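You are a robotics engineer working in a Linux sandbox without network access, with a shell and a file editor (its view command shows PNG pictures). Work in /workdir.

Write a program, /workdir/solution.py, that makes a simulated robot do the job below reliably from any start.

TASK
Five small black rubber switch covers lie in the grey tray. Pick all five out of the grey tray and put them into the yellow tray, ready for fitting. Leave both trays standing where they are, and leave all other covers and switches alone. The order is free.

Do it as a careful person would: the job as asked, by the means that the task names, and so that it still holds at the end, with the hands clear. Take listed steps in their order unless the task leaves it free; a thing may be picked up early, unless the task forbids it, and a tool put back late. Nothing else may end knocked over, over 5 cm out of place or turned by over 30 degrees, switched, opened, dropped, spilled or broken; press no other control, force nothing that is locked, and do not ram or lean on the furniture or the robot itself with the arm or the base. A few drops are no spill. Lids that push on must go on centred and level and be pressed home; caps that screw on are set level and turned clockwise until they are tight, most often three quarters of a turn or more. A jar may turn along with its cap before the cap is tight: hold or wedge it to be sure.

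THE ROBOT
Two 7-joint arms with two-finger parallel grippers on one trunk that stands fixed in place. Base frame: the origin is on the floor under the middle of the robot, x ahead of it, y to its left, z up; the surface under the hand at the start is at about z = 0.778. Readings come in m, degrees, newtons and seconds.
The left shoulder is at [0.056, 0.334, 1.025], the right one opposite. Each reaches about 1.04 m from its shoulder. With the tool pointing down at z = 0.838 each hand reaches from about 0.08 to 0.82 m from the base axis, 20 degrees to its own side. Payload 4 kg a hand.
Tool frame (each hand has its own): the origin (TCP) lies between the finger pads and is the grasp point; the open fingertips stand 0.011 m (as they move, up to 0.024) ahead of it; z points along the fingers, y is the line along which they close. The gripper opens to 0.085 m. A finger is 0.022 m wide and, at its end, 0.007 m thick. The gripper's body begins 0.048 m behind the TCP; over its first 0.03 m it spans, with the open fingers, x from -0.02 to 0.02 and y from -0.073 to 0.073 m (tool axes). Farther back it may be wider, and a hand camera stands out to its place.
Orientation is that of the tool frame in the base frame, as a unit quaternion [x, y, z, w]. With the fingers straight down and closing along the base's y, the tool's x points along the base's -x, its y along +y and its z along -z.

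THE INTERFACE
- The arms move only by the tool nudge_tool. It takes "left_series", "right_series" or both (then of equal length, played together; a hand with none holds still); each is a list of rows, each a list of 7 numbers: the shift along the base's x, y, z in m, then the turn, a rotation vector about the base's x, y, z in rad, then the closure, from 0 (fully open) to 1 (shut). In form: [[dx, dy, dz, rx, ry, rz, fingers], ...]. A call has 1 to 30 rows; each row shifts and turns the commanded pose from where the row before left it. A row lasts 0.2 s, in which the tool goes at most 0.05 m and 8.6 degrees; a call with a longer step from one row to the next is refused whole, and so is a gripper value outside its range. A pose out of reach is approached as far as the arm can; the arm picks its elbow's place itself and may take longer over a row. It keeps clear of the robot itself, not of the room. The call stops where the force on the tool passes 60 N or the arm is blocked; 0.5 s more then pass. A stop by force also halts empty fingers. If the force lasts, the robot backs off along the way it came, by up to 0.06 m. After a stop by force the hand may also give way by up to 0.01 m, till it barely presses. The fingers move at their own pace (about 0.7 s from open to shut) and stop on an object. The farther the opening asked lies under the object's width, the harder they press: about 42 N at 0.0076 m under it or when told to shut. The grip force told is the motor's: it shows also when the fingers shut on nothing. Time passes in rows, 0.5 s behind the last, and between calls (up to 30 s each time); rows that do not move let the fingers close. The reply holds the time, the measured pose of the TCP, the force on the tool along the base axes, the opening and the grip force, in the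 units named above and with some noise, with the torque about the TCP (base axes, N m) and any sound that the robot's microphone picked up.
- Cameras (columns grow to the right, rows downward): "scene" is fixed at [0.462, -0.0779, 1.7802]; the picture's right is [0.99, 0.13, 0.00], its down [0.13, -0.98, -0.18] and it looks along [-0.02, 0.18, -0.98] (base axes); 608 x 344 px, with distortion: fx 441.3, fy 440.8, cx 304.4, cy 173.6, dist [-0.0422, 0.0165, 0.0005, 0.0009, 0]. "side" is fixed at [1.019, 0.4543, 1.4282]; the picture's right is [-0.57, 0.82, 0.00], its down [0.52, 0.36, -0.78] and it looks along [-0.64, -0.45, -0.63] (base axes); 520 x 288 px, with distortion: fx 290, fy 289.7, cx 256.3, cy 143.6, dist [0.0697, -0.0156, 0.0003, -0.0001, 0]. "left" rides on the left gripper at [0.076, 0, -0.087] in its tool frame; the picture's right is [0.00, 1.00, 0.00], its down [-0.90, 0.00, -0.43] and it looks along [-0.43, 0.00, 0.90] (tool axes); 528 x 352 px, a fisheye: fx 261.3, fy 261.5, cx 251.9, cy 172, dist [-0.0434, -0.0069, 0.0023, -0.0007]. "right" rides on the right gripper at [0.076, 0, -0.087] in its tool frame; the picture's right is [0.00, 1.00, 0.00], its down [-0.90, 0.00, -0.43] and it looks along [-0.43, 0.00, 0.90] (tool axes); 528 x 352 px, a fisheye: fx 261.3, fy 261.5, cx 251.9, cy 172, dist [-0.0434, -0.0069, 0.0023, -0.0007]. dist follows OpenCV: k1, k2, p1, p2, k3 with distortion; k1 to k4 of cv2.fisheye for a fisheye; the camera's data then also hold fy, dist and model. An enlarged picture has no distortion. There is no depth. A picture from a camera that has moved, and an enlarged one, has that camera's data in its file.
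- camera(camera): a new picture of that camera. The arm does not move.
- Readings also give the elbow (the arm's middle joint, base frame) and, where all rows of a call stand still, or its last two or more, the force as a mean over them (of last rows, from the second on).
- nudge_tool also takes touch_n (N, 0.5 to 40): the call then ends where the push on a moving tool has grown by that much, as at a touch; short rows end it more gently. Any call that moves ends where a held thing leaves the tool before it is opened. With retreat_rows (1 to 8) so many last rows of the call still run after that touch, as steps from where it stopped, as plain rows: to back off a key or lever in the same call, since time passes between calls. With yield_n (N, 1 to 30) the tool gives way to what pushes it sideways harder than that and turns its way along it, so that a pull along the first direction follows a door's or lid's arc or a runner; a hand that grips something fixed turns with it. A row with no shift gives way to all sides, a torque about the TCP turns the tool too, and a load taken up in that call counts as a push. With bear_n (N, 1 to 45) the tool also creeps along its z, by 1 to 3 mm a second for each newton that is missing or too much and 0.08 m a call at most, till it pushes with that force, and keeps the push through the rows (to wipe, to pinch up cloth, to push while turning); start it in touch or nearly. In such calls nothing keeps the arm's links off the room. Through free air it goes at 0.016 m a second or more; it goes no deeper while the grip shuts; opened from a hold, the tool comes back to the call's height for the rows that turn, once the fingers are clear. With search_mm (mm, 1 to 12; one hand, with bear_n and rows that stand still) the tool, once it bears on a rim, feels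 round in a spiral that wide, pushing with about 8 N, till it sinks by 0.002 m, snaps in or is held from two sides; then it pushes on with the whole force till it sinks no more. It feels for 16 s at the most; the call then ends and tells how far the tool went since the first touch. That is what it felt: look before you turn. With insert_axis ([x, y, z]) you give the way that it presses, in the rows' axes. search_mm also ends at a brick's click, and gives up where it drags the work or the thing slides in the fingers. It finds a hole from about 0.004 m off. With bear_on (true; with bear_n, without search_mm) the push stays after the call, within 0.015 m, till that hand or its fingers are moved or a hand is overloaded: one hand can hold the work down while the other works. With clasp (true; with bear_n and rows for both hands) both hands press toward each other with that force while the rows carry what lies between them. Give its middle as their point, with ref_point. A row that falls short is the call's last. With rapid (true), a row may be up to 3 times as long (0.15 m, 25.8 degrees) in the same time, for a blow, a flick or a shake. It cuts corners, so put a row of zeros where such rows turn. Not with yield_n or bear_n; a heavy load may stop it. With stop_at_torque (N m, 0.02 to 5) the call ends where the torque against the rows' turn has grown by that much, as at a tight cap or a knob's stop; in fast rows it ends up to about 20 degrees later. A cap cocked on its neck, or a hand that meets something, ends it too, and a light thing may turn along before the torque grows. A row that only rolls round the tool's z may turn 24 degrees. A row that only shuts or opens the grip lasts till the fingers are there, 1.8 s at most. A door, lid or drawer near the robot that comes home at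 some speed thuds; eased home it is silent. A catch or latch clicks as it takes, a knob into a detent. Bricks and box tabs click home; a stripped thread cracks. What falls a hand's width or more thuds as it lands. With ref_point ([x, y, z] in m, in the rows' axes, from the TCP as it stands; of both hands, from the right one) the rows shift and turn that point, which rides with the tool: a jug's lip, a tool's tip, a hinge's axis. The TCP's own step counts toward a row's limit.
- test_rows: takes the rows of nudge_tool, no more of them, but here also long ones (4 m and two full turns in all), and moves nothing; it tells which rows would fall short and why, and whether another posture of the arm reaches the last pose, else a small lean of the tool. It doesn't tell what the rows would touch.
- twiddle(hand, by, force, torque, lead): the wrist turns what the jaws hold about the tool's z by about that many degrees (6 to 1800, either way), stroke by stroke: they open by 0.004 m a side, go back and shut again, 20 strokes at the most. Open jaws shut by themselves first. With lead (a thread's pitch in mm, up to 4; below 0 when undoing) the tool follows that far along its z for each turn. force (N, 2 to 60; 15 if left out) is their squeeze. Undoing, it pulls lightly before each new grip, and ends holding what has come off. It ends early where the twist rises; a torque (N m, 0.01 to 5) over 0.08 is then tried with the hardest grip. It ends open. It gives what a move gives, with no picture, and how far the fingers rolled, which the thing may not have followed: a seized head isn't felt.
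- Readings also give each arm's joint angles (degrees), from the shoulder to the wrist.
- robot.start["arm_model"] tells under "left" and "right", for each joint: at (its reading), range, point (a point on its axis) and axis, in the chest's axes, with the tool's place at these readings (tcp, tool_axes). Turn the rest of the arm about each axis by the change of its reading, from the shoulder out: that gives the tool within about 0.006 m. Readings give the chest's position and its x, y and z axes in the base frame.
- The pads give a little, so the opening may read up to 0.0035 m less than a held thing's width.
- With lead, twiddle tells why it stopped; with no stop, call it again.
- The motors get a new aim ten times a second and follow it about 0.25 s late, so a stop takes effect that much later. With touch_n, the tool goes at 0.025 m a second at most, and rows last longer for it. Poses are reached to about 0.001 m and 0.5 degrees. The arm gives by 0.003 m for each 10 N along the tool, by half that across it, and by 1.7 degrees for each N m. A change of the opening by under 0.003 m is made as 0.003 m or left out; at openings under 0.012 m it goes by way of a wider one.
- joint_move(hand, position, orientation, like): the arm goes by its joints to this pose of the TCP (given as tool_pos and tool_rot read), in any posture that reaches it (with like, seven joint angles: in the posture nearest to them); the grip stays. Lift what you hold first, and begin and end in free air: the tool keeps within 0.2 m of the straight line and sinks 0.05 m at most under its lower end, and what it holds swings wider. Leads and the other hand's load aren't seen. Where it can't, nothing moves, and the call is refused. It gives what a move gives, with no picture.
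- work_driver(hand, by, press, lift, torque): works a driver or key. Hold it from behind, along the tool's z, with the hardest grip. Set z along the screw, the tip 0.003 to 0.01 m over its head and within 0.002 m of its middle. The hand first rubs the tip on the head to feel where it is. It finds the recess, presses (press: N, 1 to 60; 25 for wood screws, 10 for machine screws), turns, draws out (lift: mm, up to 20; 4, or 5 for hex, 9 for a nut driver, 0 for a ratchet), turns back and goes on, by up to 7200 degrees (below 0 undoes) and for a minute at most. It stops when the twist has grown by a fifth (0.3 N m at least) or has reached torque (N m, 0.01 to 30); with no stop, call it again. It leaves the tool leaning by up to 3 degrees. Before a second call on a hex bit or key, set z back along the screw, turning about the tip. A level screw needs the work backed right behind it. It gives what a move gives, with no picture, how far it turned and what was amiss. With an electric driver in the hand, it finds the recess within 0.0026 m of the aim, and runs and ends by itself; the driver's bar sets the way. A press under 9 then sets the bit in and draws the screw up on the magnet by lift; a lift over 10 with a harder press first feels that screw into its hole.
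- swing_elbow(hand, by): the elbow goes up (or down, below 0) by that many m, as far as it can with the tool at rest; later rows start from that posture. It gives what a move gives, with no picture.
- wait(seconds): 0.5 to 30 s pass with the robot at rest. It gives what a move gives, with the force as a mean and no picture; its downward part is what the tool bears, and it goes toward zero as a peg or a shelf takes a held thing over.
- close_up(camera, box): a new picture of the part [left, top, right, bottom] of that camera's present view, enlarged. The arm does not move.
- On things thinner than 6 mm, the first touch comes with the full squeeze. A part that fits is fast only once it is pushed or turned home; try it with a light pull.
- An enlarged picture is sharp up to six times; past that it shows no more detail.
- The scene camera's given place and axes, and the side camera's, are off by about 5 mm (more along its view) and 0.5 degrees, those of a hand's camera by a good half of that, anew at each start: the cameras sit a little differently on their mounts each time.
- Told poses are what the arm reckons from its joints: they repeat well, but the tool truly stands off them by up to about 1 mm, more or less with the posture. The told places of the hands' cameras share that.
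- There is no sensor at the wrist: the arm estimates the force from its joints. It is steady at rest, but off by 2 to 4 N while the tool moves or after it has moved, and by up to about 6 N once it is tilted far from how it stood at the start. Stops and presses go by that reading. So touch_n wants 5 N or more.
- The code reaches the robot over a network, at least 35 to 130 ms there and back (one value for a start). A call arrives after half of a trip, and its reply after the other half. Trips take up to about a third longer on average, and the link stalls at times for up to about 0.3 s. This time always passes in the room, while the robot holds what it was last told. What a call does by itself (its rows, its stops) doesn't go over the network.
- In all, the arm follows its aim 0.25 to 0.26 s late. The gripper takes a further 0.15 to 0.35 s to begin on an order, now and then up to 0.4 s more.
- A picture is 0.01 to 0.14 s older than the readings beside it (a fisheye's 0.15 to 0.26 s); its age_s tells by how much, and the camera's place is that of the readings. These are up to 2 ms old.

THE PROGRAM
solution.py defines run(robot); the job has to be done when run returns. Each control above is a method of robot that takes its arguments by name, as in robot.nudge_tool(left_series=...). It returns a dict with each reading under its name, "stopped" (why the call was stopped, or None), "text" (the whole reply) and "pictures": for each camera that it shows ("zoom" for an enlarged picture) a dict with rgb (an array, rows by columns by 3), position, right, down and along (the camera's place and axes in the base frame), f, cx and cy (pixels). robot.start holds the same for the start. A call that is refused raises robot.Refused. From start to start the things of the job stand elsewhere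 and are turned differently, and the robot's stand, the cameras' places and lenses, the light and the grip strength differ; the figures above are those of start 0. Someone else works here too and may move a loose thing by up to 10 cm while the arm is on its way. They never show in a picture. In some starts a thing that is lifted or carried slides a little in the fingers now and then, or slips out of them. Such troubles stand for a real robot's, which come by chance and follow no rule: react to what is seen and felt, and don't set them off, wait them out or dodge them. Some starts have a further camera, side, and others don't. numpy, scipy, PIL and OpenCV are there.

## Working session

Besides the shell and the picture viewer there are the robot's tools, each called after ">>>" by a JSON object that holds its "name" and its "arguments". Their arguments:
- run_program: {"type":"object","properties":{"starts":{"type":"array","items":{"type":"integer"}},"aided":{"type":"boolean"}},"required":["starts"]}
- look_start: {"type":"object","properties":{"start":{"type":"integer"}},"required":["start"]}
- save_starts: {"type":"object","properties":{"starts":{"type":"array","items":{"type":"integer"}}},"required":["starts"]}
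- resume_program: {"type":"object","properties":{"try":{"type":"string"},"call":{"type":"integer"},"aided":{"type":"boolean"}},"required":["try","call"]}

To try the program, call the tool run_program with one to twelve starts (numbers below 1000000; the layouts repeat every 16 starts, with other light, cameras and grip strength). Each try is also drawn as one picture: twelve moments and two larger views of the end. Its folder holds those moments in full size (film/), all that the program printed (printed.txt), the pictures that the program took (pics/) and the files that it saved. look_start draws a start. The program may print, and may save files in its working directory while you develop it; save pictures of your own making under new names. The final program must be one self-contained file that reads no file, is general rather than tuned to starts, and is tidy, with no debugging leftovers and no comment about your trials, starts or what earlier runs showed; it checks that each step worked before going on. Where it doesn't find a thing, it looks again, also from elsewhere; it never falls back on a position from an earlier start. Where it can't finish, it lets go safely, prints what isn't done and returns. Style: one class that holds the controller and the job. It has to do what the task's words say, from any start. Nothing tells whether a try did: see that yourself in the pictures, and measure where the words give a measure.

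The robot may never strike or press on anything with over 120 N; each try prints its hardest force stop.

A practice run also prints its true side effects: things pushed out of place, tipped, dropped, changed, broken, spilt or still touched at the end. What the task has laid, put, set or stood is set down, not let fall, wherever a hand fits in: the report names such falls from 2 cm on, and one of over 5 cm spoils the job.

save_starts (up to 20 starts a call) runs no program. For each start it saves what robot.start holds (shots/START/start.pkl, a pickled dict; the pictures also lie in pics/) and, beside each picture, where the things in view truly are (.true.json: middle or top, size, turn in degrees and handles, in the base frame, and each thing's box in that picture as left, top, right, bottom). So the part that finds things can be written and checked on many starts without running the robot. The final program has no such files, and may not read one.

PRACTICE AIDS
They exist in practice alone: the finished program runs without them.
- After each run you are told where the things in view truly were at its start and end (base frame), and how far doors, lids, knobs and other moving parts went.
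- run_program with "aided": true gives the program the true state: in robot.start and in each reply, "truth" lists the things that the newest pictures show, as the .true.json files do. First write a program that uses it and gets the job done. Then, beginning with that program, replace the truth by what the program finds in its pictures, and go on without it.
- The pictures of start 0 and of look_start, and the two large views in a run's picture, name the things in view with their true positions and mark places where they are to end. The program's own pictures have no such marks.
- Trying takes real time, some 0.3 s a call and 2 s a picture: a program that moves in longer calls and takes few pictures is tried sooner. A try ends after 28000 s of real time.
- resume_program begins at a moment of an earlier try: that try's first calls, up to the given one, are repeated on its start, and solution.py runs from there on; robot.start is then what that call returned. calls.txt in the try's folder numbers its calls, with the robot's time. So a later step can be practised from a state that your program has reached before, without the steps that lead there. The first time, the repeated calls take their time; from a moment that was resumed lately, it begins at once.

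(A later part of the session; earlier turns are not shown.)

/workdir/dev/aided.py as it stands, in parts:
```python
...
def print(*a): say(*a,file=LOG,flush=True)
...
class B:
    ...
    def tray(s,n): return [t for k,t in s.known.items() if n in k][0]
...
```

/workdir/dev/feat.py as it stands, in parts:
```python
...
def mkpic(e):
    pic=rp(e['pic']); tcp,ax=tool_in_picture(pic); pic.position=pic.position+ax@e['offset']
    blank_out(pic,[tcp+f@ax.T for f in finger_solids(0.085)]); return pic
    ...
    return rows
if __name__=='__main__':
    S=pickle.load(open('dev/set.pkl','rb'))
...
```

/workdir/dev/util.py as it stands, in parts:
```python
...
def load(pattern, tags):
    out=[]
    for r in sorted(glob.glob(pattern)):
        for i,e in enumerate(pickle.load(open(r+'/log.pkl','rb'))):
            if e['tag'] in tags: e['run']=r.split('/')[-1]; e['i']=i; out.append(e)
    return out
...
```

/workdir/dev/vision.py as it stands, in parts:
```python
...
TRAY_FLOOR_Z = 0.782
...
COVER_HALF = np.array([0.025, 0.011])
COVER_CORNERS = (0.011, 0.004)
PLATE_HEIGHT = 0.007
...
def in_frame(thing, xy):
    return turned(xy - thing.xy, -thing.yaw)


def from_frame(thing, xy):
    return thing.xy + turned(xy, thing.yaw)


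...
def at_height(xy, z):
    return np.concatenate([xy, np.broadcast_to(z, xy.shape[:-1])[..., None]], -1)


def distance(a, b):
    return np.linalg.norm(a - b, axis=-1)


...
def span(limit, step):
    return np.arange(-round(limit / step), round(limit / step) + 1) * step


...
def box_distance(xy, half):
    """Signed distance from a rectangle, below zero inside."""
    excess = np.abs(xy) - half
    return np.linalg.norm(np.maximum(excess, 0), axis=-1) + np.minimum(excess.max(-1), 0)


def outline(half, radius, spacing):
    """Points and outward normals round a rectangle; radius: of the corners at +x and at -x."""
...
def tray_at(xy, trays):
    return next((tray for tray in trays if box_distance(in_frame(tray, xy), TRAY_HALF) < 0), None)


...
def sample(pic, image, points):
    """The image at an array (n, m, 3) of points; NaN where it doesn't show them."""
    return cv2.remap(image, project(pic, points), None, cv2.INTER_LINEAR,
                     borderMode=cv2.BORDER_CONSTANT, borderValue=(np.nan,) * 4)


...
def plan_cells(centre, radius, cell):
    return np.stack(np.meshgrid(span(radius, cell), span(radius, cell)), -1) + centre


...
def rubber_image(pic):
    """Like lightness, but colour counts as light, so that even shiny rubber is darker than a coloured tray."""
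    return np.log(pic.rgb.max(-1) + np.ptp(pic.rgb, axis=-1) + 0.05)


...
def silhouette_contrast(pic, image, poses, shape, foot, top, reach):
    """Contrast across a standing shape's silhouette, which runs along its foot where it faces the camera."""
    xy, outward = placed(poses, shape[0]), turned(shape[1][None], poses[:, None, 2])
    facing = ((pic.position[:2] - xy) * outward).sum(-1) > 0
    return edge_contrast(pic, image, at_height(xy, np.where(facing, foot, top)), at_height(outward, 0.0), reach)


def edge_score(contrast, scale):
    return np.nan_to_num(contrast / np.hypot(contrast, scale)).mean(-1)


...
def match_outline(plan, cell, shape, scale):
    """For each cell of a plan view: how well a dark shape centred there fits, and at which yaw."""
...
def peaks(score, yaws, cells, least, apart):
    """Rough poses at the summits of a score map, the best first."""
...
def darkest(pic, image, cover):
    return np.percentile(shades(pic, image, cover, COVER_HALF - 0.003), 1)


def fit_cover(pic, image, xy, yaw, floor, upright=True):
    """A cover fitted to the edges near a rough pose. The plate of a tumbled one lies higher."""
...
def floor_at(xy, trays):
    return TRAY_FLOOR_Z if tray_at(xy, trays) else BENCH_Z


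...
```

View /workdir/dev/v.png

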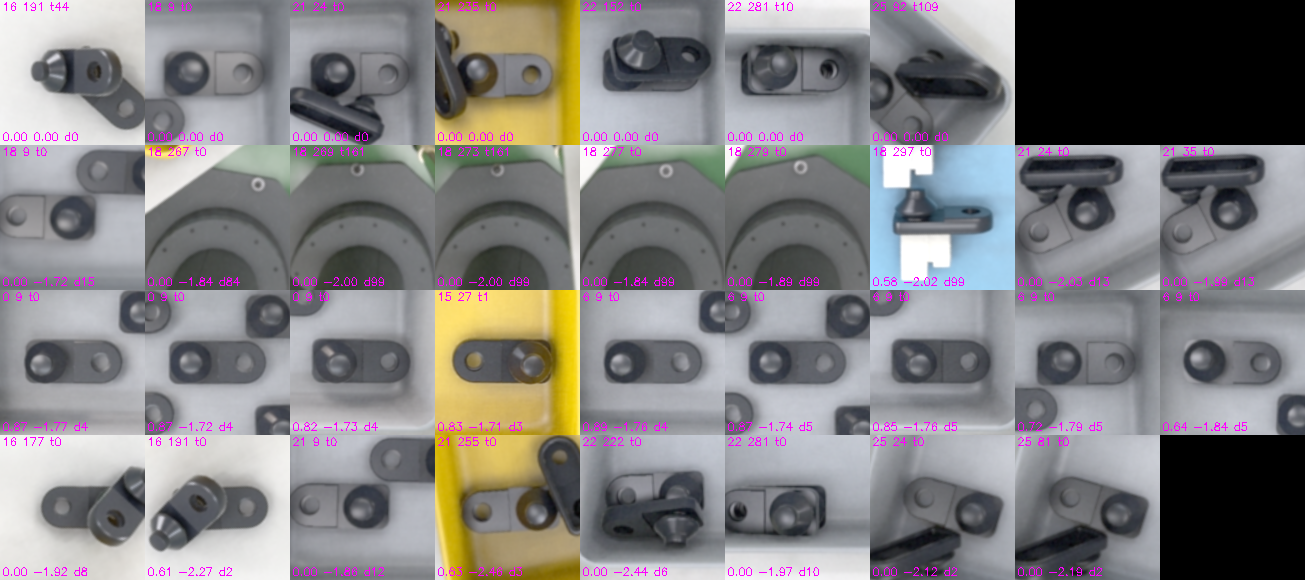

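```bash
cd /workdir && cat > dev/t_gloss.py <<'EOF'
import sys,pickle; sys.path.insert(0,'dev')
from feat import *
S=pickle.load(open('dev/set.pkl','rb')); rows=[]
for e in S:
    if e['tag']!='inspect' or e['n'] not in (13,24,29): continue
    pic=mkpic(e); tray=e['trays']['grey']
    if distance(pic.position[:2],tray.xy)>0.03: continue
    image=rubber_image(pic); cell=0.001; cells=plan_cells(tray.xy,0.11,cell)
    plan=sample(pic,image,at_height(cells,TRAY_FLOOR_Z+0.004))
    score,yaws=match_outline(plan,cell,outline(COVER_HALF,0.007,2*cell),0.06)
    for t in e['T']:
        xy=np.array(t['centre'][:2])
        if t['tilt']>3 or not tray_at(xy,[tray]): continue
        f=fit_cover(pic,image,xy,t['yaw'],TRAY_FLOOR_Z)
        rows.append((round(f.score,2),round(float(score[distance(cells,xy)<0.004].max()),2),e['run'],e['n'],round(distance(f.xy,xy)*1000,1),in_frame(tray,xy).round(2)))
rows.sort(key=lambda r:r[0]); print(len(rows))
for r in rows[:10]: print(r)
print(sorted(r[1] for r in rows)[:10])
EOF
python dev/t_gloss.py
```

```text
105
(np.float32(0.48), 0.58, '012_start22', 24, np.float64(0.7), array([ 0.05, -0.02]))
(np.float32(0.57), 0.53, '012_start21', 24, np.float64(1.0), array([ 0.05, -0.02]))
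(np.float32(0.61), 0.72, '009_start0', 29, np.float64(2.1), array([-0.03, -0.03]))
(np.float32(0.61), 0.82, '010_start9', 29, np.float64(2.1), array([-0.03, -0.03]))
(np.float32(0.61), 0.63, '012_start25', 24, np.float64(2.3), array([ 0.05, -0.02]))
(np.float32(0.62), 0.84, '010_start7', 29, np.float64(2.1), array([-0.03, -0.03]))
(np.float32(0.63), 0.82, '012_start20', 29, np.float64(0.9), array([-0.03, -0.03]))
(np.float32(0.65), 0.76, '010_start4', 29, np.float64(0.0), array([-0.03, -0.03]))
(np.float32(0.65), 0.65, '010_start5', 29, np.float64(1.1), array([-0.03, -0.03]))
(np.float32(0.66), 0.82, '009_start1', 29, np.float64(0.7), array([-0.03, -0.03]))
[0.53, 0.58, 0.63, 0.65, 0.66, 0.69, 0.72, 0.72, 0.72, 0.74]
```

```bash
cd /workdir && cat > dev/t_scale.py <<'EOF'
import sys,pickle; sys.path.insert(0,'dev')
from feat import *
shape=outline(COVER_HALF,COVER_CORNERS,0.002); top=np.where(shape[0][:,0]>0,1,0.5)*PLATE_HEIGHT
def g(e):
    if e['n']<10: return []
    pic=mkpic(e); trays=list(e['trays'].values()); centre=pic.position[:2]; cell=0.001
    cells=plan_cells(centre,0.1,cell); image=rubber_image(pic)
    score,yaws=match_outline(sample(pic,image,at_height(cells,TRAY_FLOOR_Z+0.004)),cell,outline(COVER_HALF,0.007,2*cell),0.06)
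    fits=[]
    for q in peaks(score,yaws,cells,0.45,0.015):
        if darkest(pic,image,q)>-1.3: continue
        fl=floor_at(q.xy,trays); c=max((fit_cover(pic,image,q.xy,q.yaw+t,fl) for t in(0,180)),key=lambda c:c.score)
        P=np.array([[*c.xy,c.yaw]])
        c.s={(r,s):float(edge_score(silhouette_contrast(pic,image,P,shape,fl+0.001,fl+top,r),s)[0]) for r in(0.0007,0.0005) for s in(0.3,0.15,0.08)}
        c.shade=darkest(pic,image,c); c.rough=score[distance(cells,q.xy)<0.0005].max(); fits.append(c)
    keep=[]
    for c in sorted(fits,key=lambda c:-c.score):
        spine=from_frame(c,np.outer(span(0.018,0.006),[1,0]))
        if all(box_distance(in_frame(o,spine),o.half).min()>0.002 for o in keep):
            t=min(e['T'],key=lambda t:distance(c.xy,t['centre'][:2]),default=None); c.d=distance(c.xy,t['centre'][:2]) if t else 1; c.tilt=t['tilt'] if t else -1
            c.id=(e['run'],e['n']); c.home=next((k for k,t in e['trays'].items() if tray_at(c.xy,[t])),'out'); keep.append(c)
    return keep
if __name__=='__main__':
    S=pickle.load(open('dev/set.pkl','rb'))
    with Pool(2) as p: R=sum(p.map(g,S,8),[])
    pickle.dump(R,open('dev/scale.pkl','wb'))
    T=[c for c in R if c.d<0.005 and c.tilt<3]; F=[c for c in R if c.d>0.015 and c.home!='out']
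    print(len(T),len(F))
    for k in R[0].s: print(k,'true',np.percentile([c.s[k] for c in T],[0,0.3,1,3]).round(2),'false',np.percentile([c.s[k] for c in F],[50,90,99,100]).round(2))
    print('shade true',np.percentile([c.shade for c in T],[0,1,99,100]).round(2),'false',np.percentile([c.shade for c in F],[0,5,50]).round(2))
    for c in sorted(F,key=lambda c:-c.score)[:6]: print(c.id,c.home,round(c.score,2),round(c.shade,2),round(c.d,3),c.tilt)
EOF
OMP_NUM_THREADS=1 python dev/t_scale.py
```

```text
1155 184
(0.0007, 0.3) true [0.24 0.46 0.62 0.65] false [0.42 0.46 0.55 0.56]
(0.0007, 0.15) true [0.4  0.56 0.72 0.79] false [0.53 0.6  0.7  0.7 ]
(0.0007, 0.08) true [0.52 0.61 0.76 0.84] false [0.62 0.7  0.81 0.82]
(0.0005, 0.3) true [0.18 0.4  0.53 0.56] false [0.35 0.4  0.48 0.49]
(0.0005, 0.15) true [0.32 0.51 0.69 0.73] false [0.48 0.54 0.63 0.64]
(0.0005, 0.08) true [0.47 0.58 0.75 0.81] false [0.57 0.65 0.76 0.76]
shade true [-2.63 -2.25 -1.52 -1.45] false [-2.74 -1.77 -1.44]
('012_start21', 185) yellow 0.56 -2.23 0.018 121
('012_start21', 218) yellow 0.55 -1.37 0.019 121
('012_start21', 235) yellow 0.55 -1.29 0.019 121
('012_start21', 255) yellow 0.55 -1.13 0.02 121
('012_start21', 152) yellow 0.55 -1.32 0.019 121
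('012_start21', 249) yellow 0.55 -1.41 0.019 121
```

```bash
cd /workdir; wc -l dev/vision.py dev/job.py dev/tail.py dev/drop.py; cat dev/build.sh; cat dev/vision.py
```

```text
  438 dev/vision.py
  486 dev/job.py
   49 dev/tail.py
   25 dev/drop.py
  998 total
#!/bin/sh
cd /workdir
cat dev/vision.py dev/job.py > dev/main.py
if [ "$1" = final ]; then cp dev/main.py solution.py; else cat dev/main.py dev/tail.py $1 > solution.py; fi
python -m py_compile solution.py
"""Moves the five rubber covers from the grey tray into the yellow tray.

The trays are spotted with the fixed cameras and measured, like the covers, with a hand camera.
A cover is carried by its plate, with the fingertips just off the floor; one that lies too near a
wall for that is first drawn into the open by its boot. Lengths are in metres, angles in degrees.
"""
import itertools
from types import SimpleNamespace

import cv2
import numpy as np
from scipy.spatial.transform import Rotation

COVER_COUNT = 5
BENCH_Z = 0.778
TRAY_FLOOR_Z = 0.782
RIM_Z = 0.823
TRAY_HALF = np.array([0.085, 0.060])
TRAY_WALL = 0.003
TRAY_CORNER = 0.012

# A cover's own x runs from the boot to the round end with the screw hole.
COVER_HALF = np.array([0.025, 0.011])
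COVER_CORNERS = (0.011, 0.004)
PLATE_HEIGHT = 0.007
BOOT_AT = np.array([-0.014, 0.0])
BOOT_HEIGHT = 0.020
KNOB_FOOT = 0.014
KNOB_WIDTH = 0.010
TUMBLED_HEIGHT = 0.025
HOLLOW_SHADE = -2.2

FULL_OPENING = 0.085
CAMERA_AT = np.array([0.0763, 0.0, -0.0867])
CAMERA_AXES = np.array([[0.0, 1.0, 0.0], [-0.9026, 0.0, -0.4304], [-0.4304, 0.0, 0.9026]])
# Distance behind the fingertip, the finger's thickness there and half its width.
FINGER_PROFILE = np.array([[0.000, 0.0075, 0.011], [0.006, 0.0075, 0.011], [0.008, 0.014, 0.011],
                           [0.036, 0.014, 0.011], [0.040, 0.018, 0.0145], [0.046, 0.030, 0.0145],
                           [0.055, 0.040, 0.020], [0.080, 0.065, 0.020]])
SHOULDERS = {"left": np.array([0.06, 0.33, 1.025]), "right": np.array([0.06, -0.33, 1.025])}
PARKED = {"left": np.array([0.35, 0.45, 1.1]), "right": np.array([0.35, -0.45, 1.1])}
POSTURES = {"left": [-20, 5, 0, 100, 0, 75, 20], "right": [20, 5, 0, 100, 0, 75, -20]}
ARM_LENGTH = 0.722
WRIST_TO_TCP = 0.3095
WORK_CENTRE = np.array([0.55, 0.0])

HOVER_Z = RIM_Z + 0.038
CARRY_Z = RIM_Z + 0.008
TOUCH_FORCE = 6
TIP_GAP = 0.0012
RELEASE_PLAY = 0.007
LEANS = (0, -3, 3, -6, 6, -9, 9, -12, 12, -16, 16, -20, 20)
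GOOD_MERIT = 0.0035
MAX_ROUNDS = 40
# Two staggered rows across the yellow tray leave room for the fingers beside each cover.
SLOTS = np.array([[-0.042, 0.027], [0.042, 0.027], [0.0, 0.027], [-0.021, -0.027], [0.021, -0.027]])


# Geometry

def unit(yaw):
    angle = np.radians(yaw)
    return np.stack([np.cos(angle), np.sin(angle)], -1)


def turned(xy, yaw):
    c, s = np.cos(np.radians(yaw)), np.sin(np.radians(yaw))
    return np.stack([c * xy[..., 0] - s * xy[..., 1], s * xy[..., 0] + c * xy[..., 1]], -1)


def in_frame(thing, xy):
    return turned(xy - thing.xy, -thing.yaw)


def from_frame(thing, xy):
    return thing.xy + turned(xy, thing.yaw)


def placed(poses, points):
    """Points of a thing's own frame at each of the poses (x, y, yaw): an array (poses, points, 2)."""
    return poses[:, None, :2] + turned(points[None], poses[:, None, 2])


def at_height(xy, z):
    return np.concatenate([xy, np.broadcast_to(z, xy.shape[:-1])[..., None]], -1)


def distance(a, b):
    return np.linalg.norm(a - b, axis=-1)


def grid(*axes):
    return np.array(list(itertools.product(*axes)), float)


def span(limit, step):
    return np.arange(-round(limit / step), round(limit / step) + 1) * step


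def ramp(value, low, high):
    return np.clip((value - low) / (high - low), 0, 1)


def box_distance(xy, half):
    """Signed distance from a rectangle, below zero inside."""
    excess = np.abs(xy) - half
    return np.linalg.norm(np.maximum(excess, 0), axis=-1) + np.minimum(excess.max(-1), 0)


def outline(half, radius, spacing):
    """Points and outward normals round a rectangle; radius: of the corners at +x and at -x."""
    points, normals = [], []
    radii = np.broadcast_to(radius, 2)[[0, 1, 1, 0]]
    centres = np.array([[1, 1], [-1, 1], [-1, -1], [1, -1]]) * (half - radii[:, None])
    for k in range(4):
        count = max(1, round(radii[k] * np.pi / 2 / spacing))
        arc = unit(90 * (k + (np.arange(count) + 0.5) / count))
        side, following = unit(90.0 * (k + 1)), (k + 1) % 4
        a, b = centres[k] + radii[k] * side, centres[following] + radii[following] * side
        count = round(distance(a, b) / spacing)
        share = (np.arange(count)[:, None] + 0.5) / max(count, 1)
        points += [centres[k] + radii[k] * arc, a + share * (b - a)]
        normals += [arc, np.tile(side, (count, 1))]
    return np.vstack(points), np.vstack(normals)


def orientation(yaw, lean):
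    """Fingers down and closing across yaw; lean swings their tips toward yaw."""
    return Rotation.from_euler("ZY", [yaw, 180 - lean], degrees=True)


def tip_ahead(opening):
    """How far the fingertips stand ahead of the TCP: they swing forward as they shut."""
    return np.sqrt(0.0575 ** 2 - (opening / 2 - 0.0056) ** 2) - 0.0332


def finger_points(opening, behind):
    """Cross-sections of the fingers, so far behind their tips: an array (2, sections, points, 3) in the tool frame."""
    x, y = np.array([(x, y) for x in span(1, 0.5) for y in (0, 0.5, 1) if abs(x) == 1 or y != 0.5]).T
    thickness, half_width = (np.interp(behind, FINGER_PROFILE[:, 0], size)[:, None] for size in FINGER_PROFILE.T[1:])
    sections = np.stack([x * half_width, opening / 2 + y * thickness], -1)
    finger = at_height(sections, tip_ahead(opening) - behind[:, None])
    return np.stack([finger, finger * [1, -1, 1]])


def finger_solids(opening):
    sections = finger_points(opening, FINGER_PROFILE[:, 0])
    return [np.vstack(pair) for finger in sections for pair in zip(finger, finger[1:])]


def tray_at(xy, trays):
    return next((tray for tray in trays if box_distance(in_frame(tray, xy), TRAY_HALF) < 0), None)


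# Pictures

def read_picture(reply, camera):
    """A picture with its camera's data, balanced so that the pale bench is white."""
    shot = reply["pictures"][camera]
    rgb = cv2.GaussianBlur(shot["rgb"].astype(np.float32), (0, 0), 0.7)
    paleness = rgb.min(2)
    rgb /= np.maximum(np.median(rgb[paleness >= np.percentile(paleness, 88)], 0), 1.0)
    return SimpleNamespace(
        rgb=rgb, position=np.array(shot["position"], float),
        axes=np.array([shot["right"], shot["down"], shot["along"]], float),
        focal=np.array([shot["f"], shot.get("fy", shot["f"])]), centre=np.array([shot["cx"], shot["cy"]]),
        model=shot.get("model"), dist=shot.get("dist"))


def project(pic, points):
    local = (points - pic.position) @ pic.axes.T
    xy = local[..., :2] / np.maximum(local[..., 2:], 1e-3)
    r2 = (xy ** 2).sum(-1, keepdims=True)
    if pic.model == "fisheye":
        r = np.sqrt(r2) + 1e-9
        theta = np.arctan(r)
        xy = xy * theta * np.polyval([*pic.dist[::-1], 1], theta ** 2) / r
    elif pic.dist is not None:
        xy = xy * np.polyval([pic.dist[4], pic.dist[1], pic.dist[0], 1], np.minimum(r2, 2))
    return np.clip(xy * pic.focal + pic.centre, -1e4, 1e4).astype(np.float32)


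def sample(pic, image, points):
    """The image at an array (n, m, 3) of points; NaN where it doesn't show them."""
    return cv2.remap(image, project(pic, points), None, cv2.INTER_LINEAR,
                     borderMode=cv2.BORDER_CONSTANT, borderValue=(np.nan,) * 4)


def blank_out(pic, solids):
    """Hide convex solids, each given by its corners."""
    mask = np.zeros(pic.rgb.shape[:2], np.uint8)
    for corners in solids:
        cv2.fillConvexPoly(mask, cv2.convexHull(project(pic, corners).astype(np.int32)), 1)
    pic.rgb[cv2.dilate(mask, np.ones((round(0.025 * pic.focal[0]) | 1,) * 2, np.uint8)) > 0] = np.nan


def plan_cells(centre, radius, cell):
    return np.stack(np.meshgrid(span(radius, cell), span(radius, cell)), -1) + centre


def lightness(pic):
    """Log of the brightest channel: near 0 on the bench and below -1.5 on black rubber."""
    return np.log(pic.rgb.max(-1) + 0.05)


def rubber_image(pic):
    """Like lightness, but colour counts as light, so that even shiny rubber is darker than a coloured tray."""
    return np.log(pic.rgb.max(-1) + np.ptp(pic.rgb, axis=-1) + 0.05)


def colour_likeness(pic, colour):
    red, green, blue = np.moveaxis(pic.rgb, -1, 0)
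    top = pic.rgb.max(-1) + 0.03
    if colour == "yellow":
        return ramp((green - blue) / top, 0.1, 0.45) * ramp((red - green) / top, -0.1, 0.05)
    if colour == "green":
        return ramp((green - np.maximum(red, blue)) / top, 0.05, 0.5)
    return ramp(np.ptp(pic.rgb, axis=-1) / top, 0.4, 0.2) * ramp(top, 0.85, 0.65)


def edge_contrast(pic, image, points, normals, reach):
    return sample(pic, image, points + reach * normals) - sample(pic, image, points - reach * normals)


def silhouette_contrast(pic, image, poses, shape, foot, top, reach):
    """Contrast across a standing shape's silhouette, which runs along its foot where it faces the camera."""
    xy, outward = placed(poses, shape[0]), turned(shape[1][None], poses[:, None, 2])
    facing = ((pic.position[:2] - xy) * outward).sum(-1) > 0
    return edge_contrast(pic, image, at_height(xy, np.where(facing, foot, top)), at_height(outward, 0.0), reach)


def edge_score(contrast, scale):
    return np.nan_to_num(contrast / np.hypot(contrast, scale)).mean(-1)


def climb(score, start, step, levels):
    """Pattern search. score(candidates, size) is told how coarse the search still is."""
    moves = grid(*[(0, -s, s) for s in step])
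    best = np.array(start, float)
    for size in 0.5 ** np.arange(levels):
        for _ in range(8):
            values = score(best + size * moves, size)
            winner = int(np.argmax(values))
            best = best + size * moves[winner]
            if winner == 0:
                break
    return best, values[winner]


def match_outline(plan, cell, shape, scale):
    """For each cell of a plan view: how well a dark shape centred there fits, and at which yaw."""
    points, normals = shape
    slopes = np.nan_to_num(np.gradient(plan))[::-1]
    slopes = (slopes / np.sqrt((slopes ** 2).sum(0) + scale ** 2)).astype(np.float32)
    size = int(distance(points, 0).max() / cell) + 2
    yaws = np.arange(0.0, 180.0, 5.0)
    scores = np.zeros((len(yaws), *plan.shape), np.float32)
    for score, yaw in zip(scores, yaws):
        columns, rows = (np.round(turned(points, yaw) / cell).astype(int) + size).T
        for slope, weights in zip(slopes, turned(normals, yaw).T):
            kernel = np.zeros((2 * size + 1,) * 2, np.float32)
            np.add.at(kernel, (rows, columns), weights / len(points))
            score += cv2.filter2D(slope, -1, kernel, borderType=cv2.BORDER_CONSTANT)
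    return scores.max(0), yaws[scores.argmax(0)]


def peaks(score, yaws, cells, least, apart):
    """Rough poses at the summits of a score map, the best first."""
    found = []
    while score.max() > least:
        at = np.unravel_index(score.argmax(), score.shape)
        found.append(SimpleNamespace(xy=cells[at], yaw=yaws[at]))
        score = np.where(distance(cells, cells[at]) < apart, 0, score)
    return found


def tool_in_picture(pic):
    axes = pic.axes.T @ CAMERA_AXES
    return pic.position - axes @ CAMERA_AT, axes


def camera_offset(pic):
    """How far the hand camera sits off its told place (tool axes), from the edges of the open fingers."""
    edges = [((0.011, 0.007, -0.005), (0.011, 0.007, -0.010), (0, 1, 0), 4),
             ((0.0103, 0.001, -0.0018), (0.0103, 0.0065, -0.0018), (0.83, 0, 0.55), 12),
             ((0.006, 0, 0), (-0.006, 0, 0), (0, -1, 0), 10),
             ((-0.011, 0, -0.007), (-0.011, 0, -0.025), (0, -1, 0), 10)]
    points = np.vstack([np.linspace(a, b, n) for a, b, _, n in edges]) + [0, 0.0426, 0.011]
    normals = np.vstack([np.tile(normal, (n, 1)) for _, _, normal, n in edges])
    points, normals = (np.vstack([one, one * [1, -1, 1]]) for one in (points, normals))
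    tcp, axes = tool_in_picture(pic)
    image = pic.rgb.max(-1)

    def contrast(offsets, reach):
        return edge_contrast(pic, image, tcp + (points - offsets[:, None]) @ axes.T, normals @ axes.T, reach)

    trials = grid(*[span(0.012, 0.0015)] * 3)
    start = trials[np.argmax(edge_score(contrast(trials, 0.0013), 0.2))]
    offset, _ = climb(lambda o, size: edge_score(contrast(o, max(0.001 * size, 0.0003)), 0.4), start, [0.001] * 3, 5)
    return offset, np.mean(contrast(offset[None], 0.0006) > 0.12)


# Finding trays

def tray_image(pic, colour):
    """An image in which the tray is darker than what lies round it."""
    return lightness(pic) if colour == "grey" else -colour_likeness(pic, colour)


def spot_trays(pic, colour, centre, radius, least):
    """Rough poses of what has a tray's outline, that colour inside and bright bench round it."""
    cell = 0.004
    cells = plan_cells(centre, radius, cell)
    points = at_height(cells, RIM_Z)
    blur = cell * pic.focal[0] / abs(pic.position[2] - RIM_Z) / 2
    plan = sample(pic, cv2.GaussianBlur(tray_image(pic, colour), (0, 0), blur), points)
    score, yaws = match_outline(plan, cell, outline(TRAY_HALF - 0.001, TRAY_CORNER, cell), 0.06)
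    like, bench = (np.nan_to_num(sample(pic, image, points), nan=0.5)
                   for image in (colour_likeness(pic, colour), ramp(pic.rgb.max(-1), 0.4, 0.7)))
    ring = np.abs(distance(plan_cells(0, 0.12, cell), 0) - 0.11) < 0.01
    score *= ramp(cv2.blur(like, (20, 20)), 0.1, 0.55) * ramp(cv2.filter2D(bench, -1, ring / ring.sum()), 0, 0.7)
    return peaks(score, yaws, cells, least, 0.1)


def fit_tray(pic, colour, guess):
    """The tray's pose from the edge of its rim. Of the grey rim only the inner edge stands out."""
    image = tray_image(pic, colour)
    inset, foot = (TRAY_WALL, RIM_Z) if colour == "grey" else (0.0, BENCH_Z)
    shape = outline(TRAY_HALF - inset, TRAY_CORNER - inset, 0.004)

    def contrast(poses, reach):
        return silhouette_contrast(pic, image, poses, shape, foot, RIM_Z, reach)

    trials = [*guess.xy, guess.yaw] + grid(span(0.009, 0.0015), span(0.009, 0.0015), span(6, 1.5))
    start = trials[np.argmax(edge_score(contrast(trials, 0.0015), 0.15))]
    pose, score = climb(lambda p, size: edge_score(contrast(p, 0.001), 0.25), start, [0.001, 0.001, 0.7], 3)
    edge = contrast(pose[None], 0.0012)
    return SimpleNamespace(xy=pose[:2], yaw=pose[2], score=score,
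                           share=np.mean(edge > 0.07) / max(np.isfinite(edge).mean(), 0.4))


def find_tray(pic, colour, last, share=0.88):
    """The tray at or near its last known pose; None unless that share of the edge in view is borne out."""
    guesses = [last] + spot_trays(pic, colour, last.xy, 0.25, 0.2)[:2]
    tray = max((fit_tray(pic, colour, guess) for guess in guesses), key=lambda fit: fit.score)
    tray.yaw = last.yaw + (tray.yaw - last.yaw + 90) % 180 - 90
    return tray if tray.share > share else None


# Finding covers

def ring_lightness(pic, image, centre, radii, z):
    values = sample(pic, image, at_height(centre + np.multiply.outer(radii, unit(np.arange(0, 360, 15))), z))
    return np.median(np.nan_to_num(values))


def shades(pic, image, thing, half):
    """The image all over a rectangle in the thing's frame; 0 where it isn't shown."""
    xy = from_frame(thing, grid(span(half[0], 0.001), span(half[1], 0.001)))
    return np.nan_to_num(sample(pic, image, at_height(xy[None], TRAY_FLOOR_Z + 0.01)))


def darkest(pic, image, cover):
    return np.percentile(shades(pic, image, cover, COVER_HALF - 0.003), 1)


def fit_cover(pic, image, xy, yaw, floor, upright=True):
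    """A cover fitted to the edges near a rough pose. The plate of a tumbled one lies higher."""
    shape = outline(COVER_HALF, COVER_CORNERS, 0.002)
    foot, top = (0.001, np.where(shape[0][:, 0] > 0, 1, 0.5) * PLATE_HEIGHT) if upright else (0.007, 0.014)

    def score(poses, size):
        reach = max(0.0015 * size, 0.0007)
        return edge_score(silhouette_contrast(pic, image, poses, shape, floor + foot, floor + top, reach), 0.3)

    pose, value = climb(score, [*xy, yaw], [0.001, 0.001, 3.0], 4)
    return SimpleNamespace(xy=pose[:2], yaw=pose[2], half=COVER_HALF, floor=floor, upright=upright, score=value)


def floor_at(xy, trays):
    return TRAY_FLOOR_Z if tray_at(xy, trays) else BENCH_Z


def outlined_covers(pic, cells, cell, trays):
    """The covers whose whole outline shows."""
    image = rubber_image(pic)
    plan = sample(pic, image, at_height(cells, TRAY_FLOOR_Z + 0.004))
    score, yaws = match_outline(plan, cell, outline(COVER_HALF, 0.007, 2 * cell), 0.06)
    fits = []
    for guess in peaks(score, yaws, cells, 0.45, 0.015):
        shade, floor = darkest(pic, image, guess), floor_at(guess.xy, trays)
        if shade < -1.3:
            # Only the hollow underside is this dark. On top, the boot's end is the squarer and the darker one.
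            upright = shade > HOLLOW_SHADE
            ends = [ring_lightness(pic, image, from_frame(guess, end * BOOT_AT), [0.0065, 0.008], floor + 0.008)
                    for end in (1, -1)]
            ways = [fit_cover(pic, image, guess.xy, guess.yaw + turn, floor, upright) for turn in (0, 180)]
            fits.append(ways[np.argmax([way.score - 0.3 * upright * end for way, end in zip(ways, ends)])])
    covers = []
    for cover in sorted(fits, key=lambda fit: -fit.score):
        spine = from_frame(cover, np.outer(span(0.018, 0.006), [1, 0]))
        if cover.score > 0.55 and all(box_distance(in_frame(o, spine), o.half).min() > 0.002 for o in covers):
            covers.append(cover)
    return covers


def dark_patches(pic, cells, cell, trays, known):
    """Black things other than the known covers, such as a cover that has tumbled."""
    z = TRAY_FLOOR_Z + 0.008
    plan = np.nan_to_num(sample(pic, rubber_image(pic), at_height(cells, z)))
    # The shade along a wall is longer than any cover, so it stays in the background.
    line = np.ones((1, round(0.065 / cell)), np.uint8)
    background = np.minimum(*[cv2.morphologyEx(plan, cv2.MORPH_CLOSE, kernel) for kernel in (line, line.T)])
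    dark = (plan < background - 0.25) & (plan < -1.0)
    at_rim = pic.position[:2] + (cells - pic.position[:2]) * (pic.position[2] - RIM_Z) / (pic.position[2] - z)
    for tray in trays:
        low, high = (box_distance(in_frame(tray, xy), TRAY_HALF) for xy in (cells, at_rim))
        dark &= (np.maximum(low, high) < -TRAY_WALL) | (np.minimum(low, high) > 0)
    for cover in known:
        dark &= box_distance(in_frame(cover, cells), cover.half) > 0.002
    disc = cv2.getStructuringElement(cv2.MORPH_ELLIPSE, (round(0.005 / cell),) * 2)
    dark = cv2.morphologyEx(cv2.morphologyEx(dark.astype(np.uint8), cv2.MORPH_OPEN, disc), cv2.MORPH_CLOSE, disc)
    count, labels = cv2.connectedComponents(dark)
    patches = []
    for patch in (labels == label for label in range(1, count)):
        if (patch & (plan < -1.45) & (plan < background - 0.4)).sum() * cell ** 2 > 1e-4:
            xy, size, yaw = cv2.minAreaRect(cells[patch].astype(np.float32))
            patches.append(SimpleNamespace(xy=np.array(xy), yaw=yaw + 90 * (size[1] > size[0]), upright=False,
                                           half=np.sort(size)[::-1] / 2, floor=floor_at(np.array(xy), trays)))
    return patches


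def find_black_things(pic, centre, radius, trays):
    cell = 0.001
    nearest = min(trays, key=lambda tray: box_distance(in_frame(tray, centre), TRAY_HALF))
    covers = outlined_covers(pic, plan_cells(centre, radius, cell), cell, trays)
    along_walls = centre + turned(plan_cells(0, radius, cell), nearest.yaw)
    return covers + dark_patches(pic, along_walls, cell, trays, covers)
```

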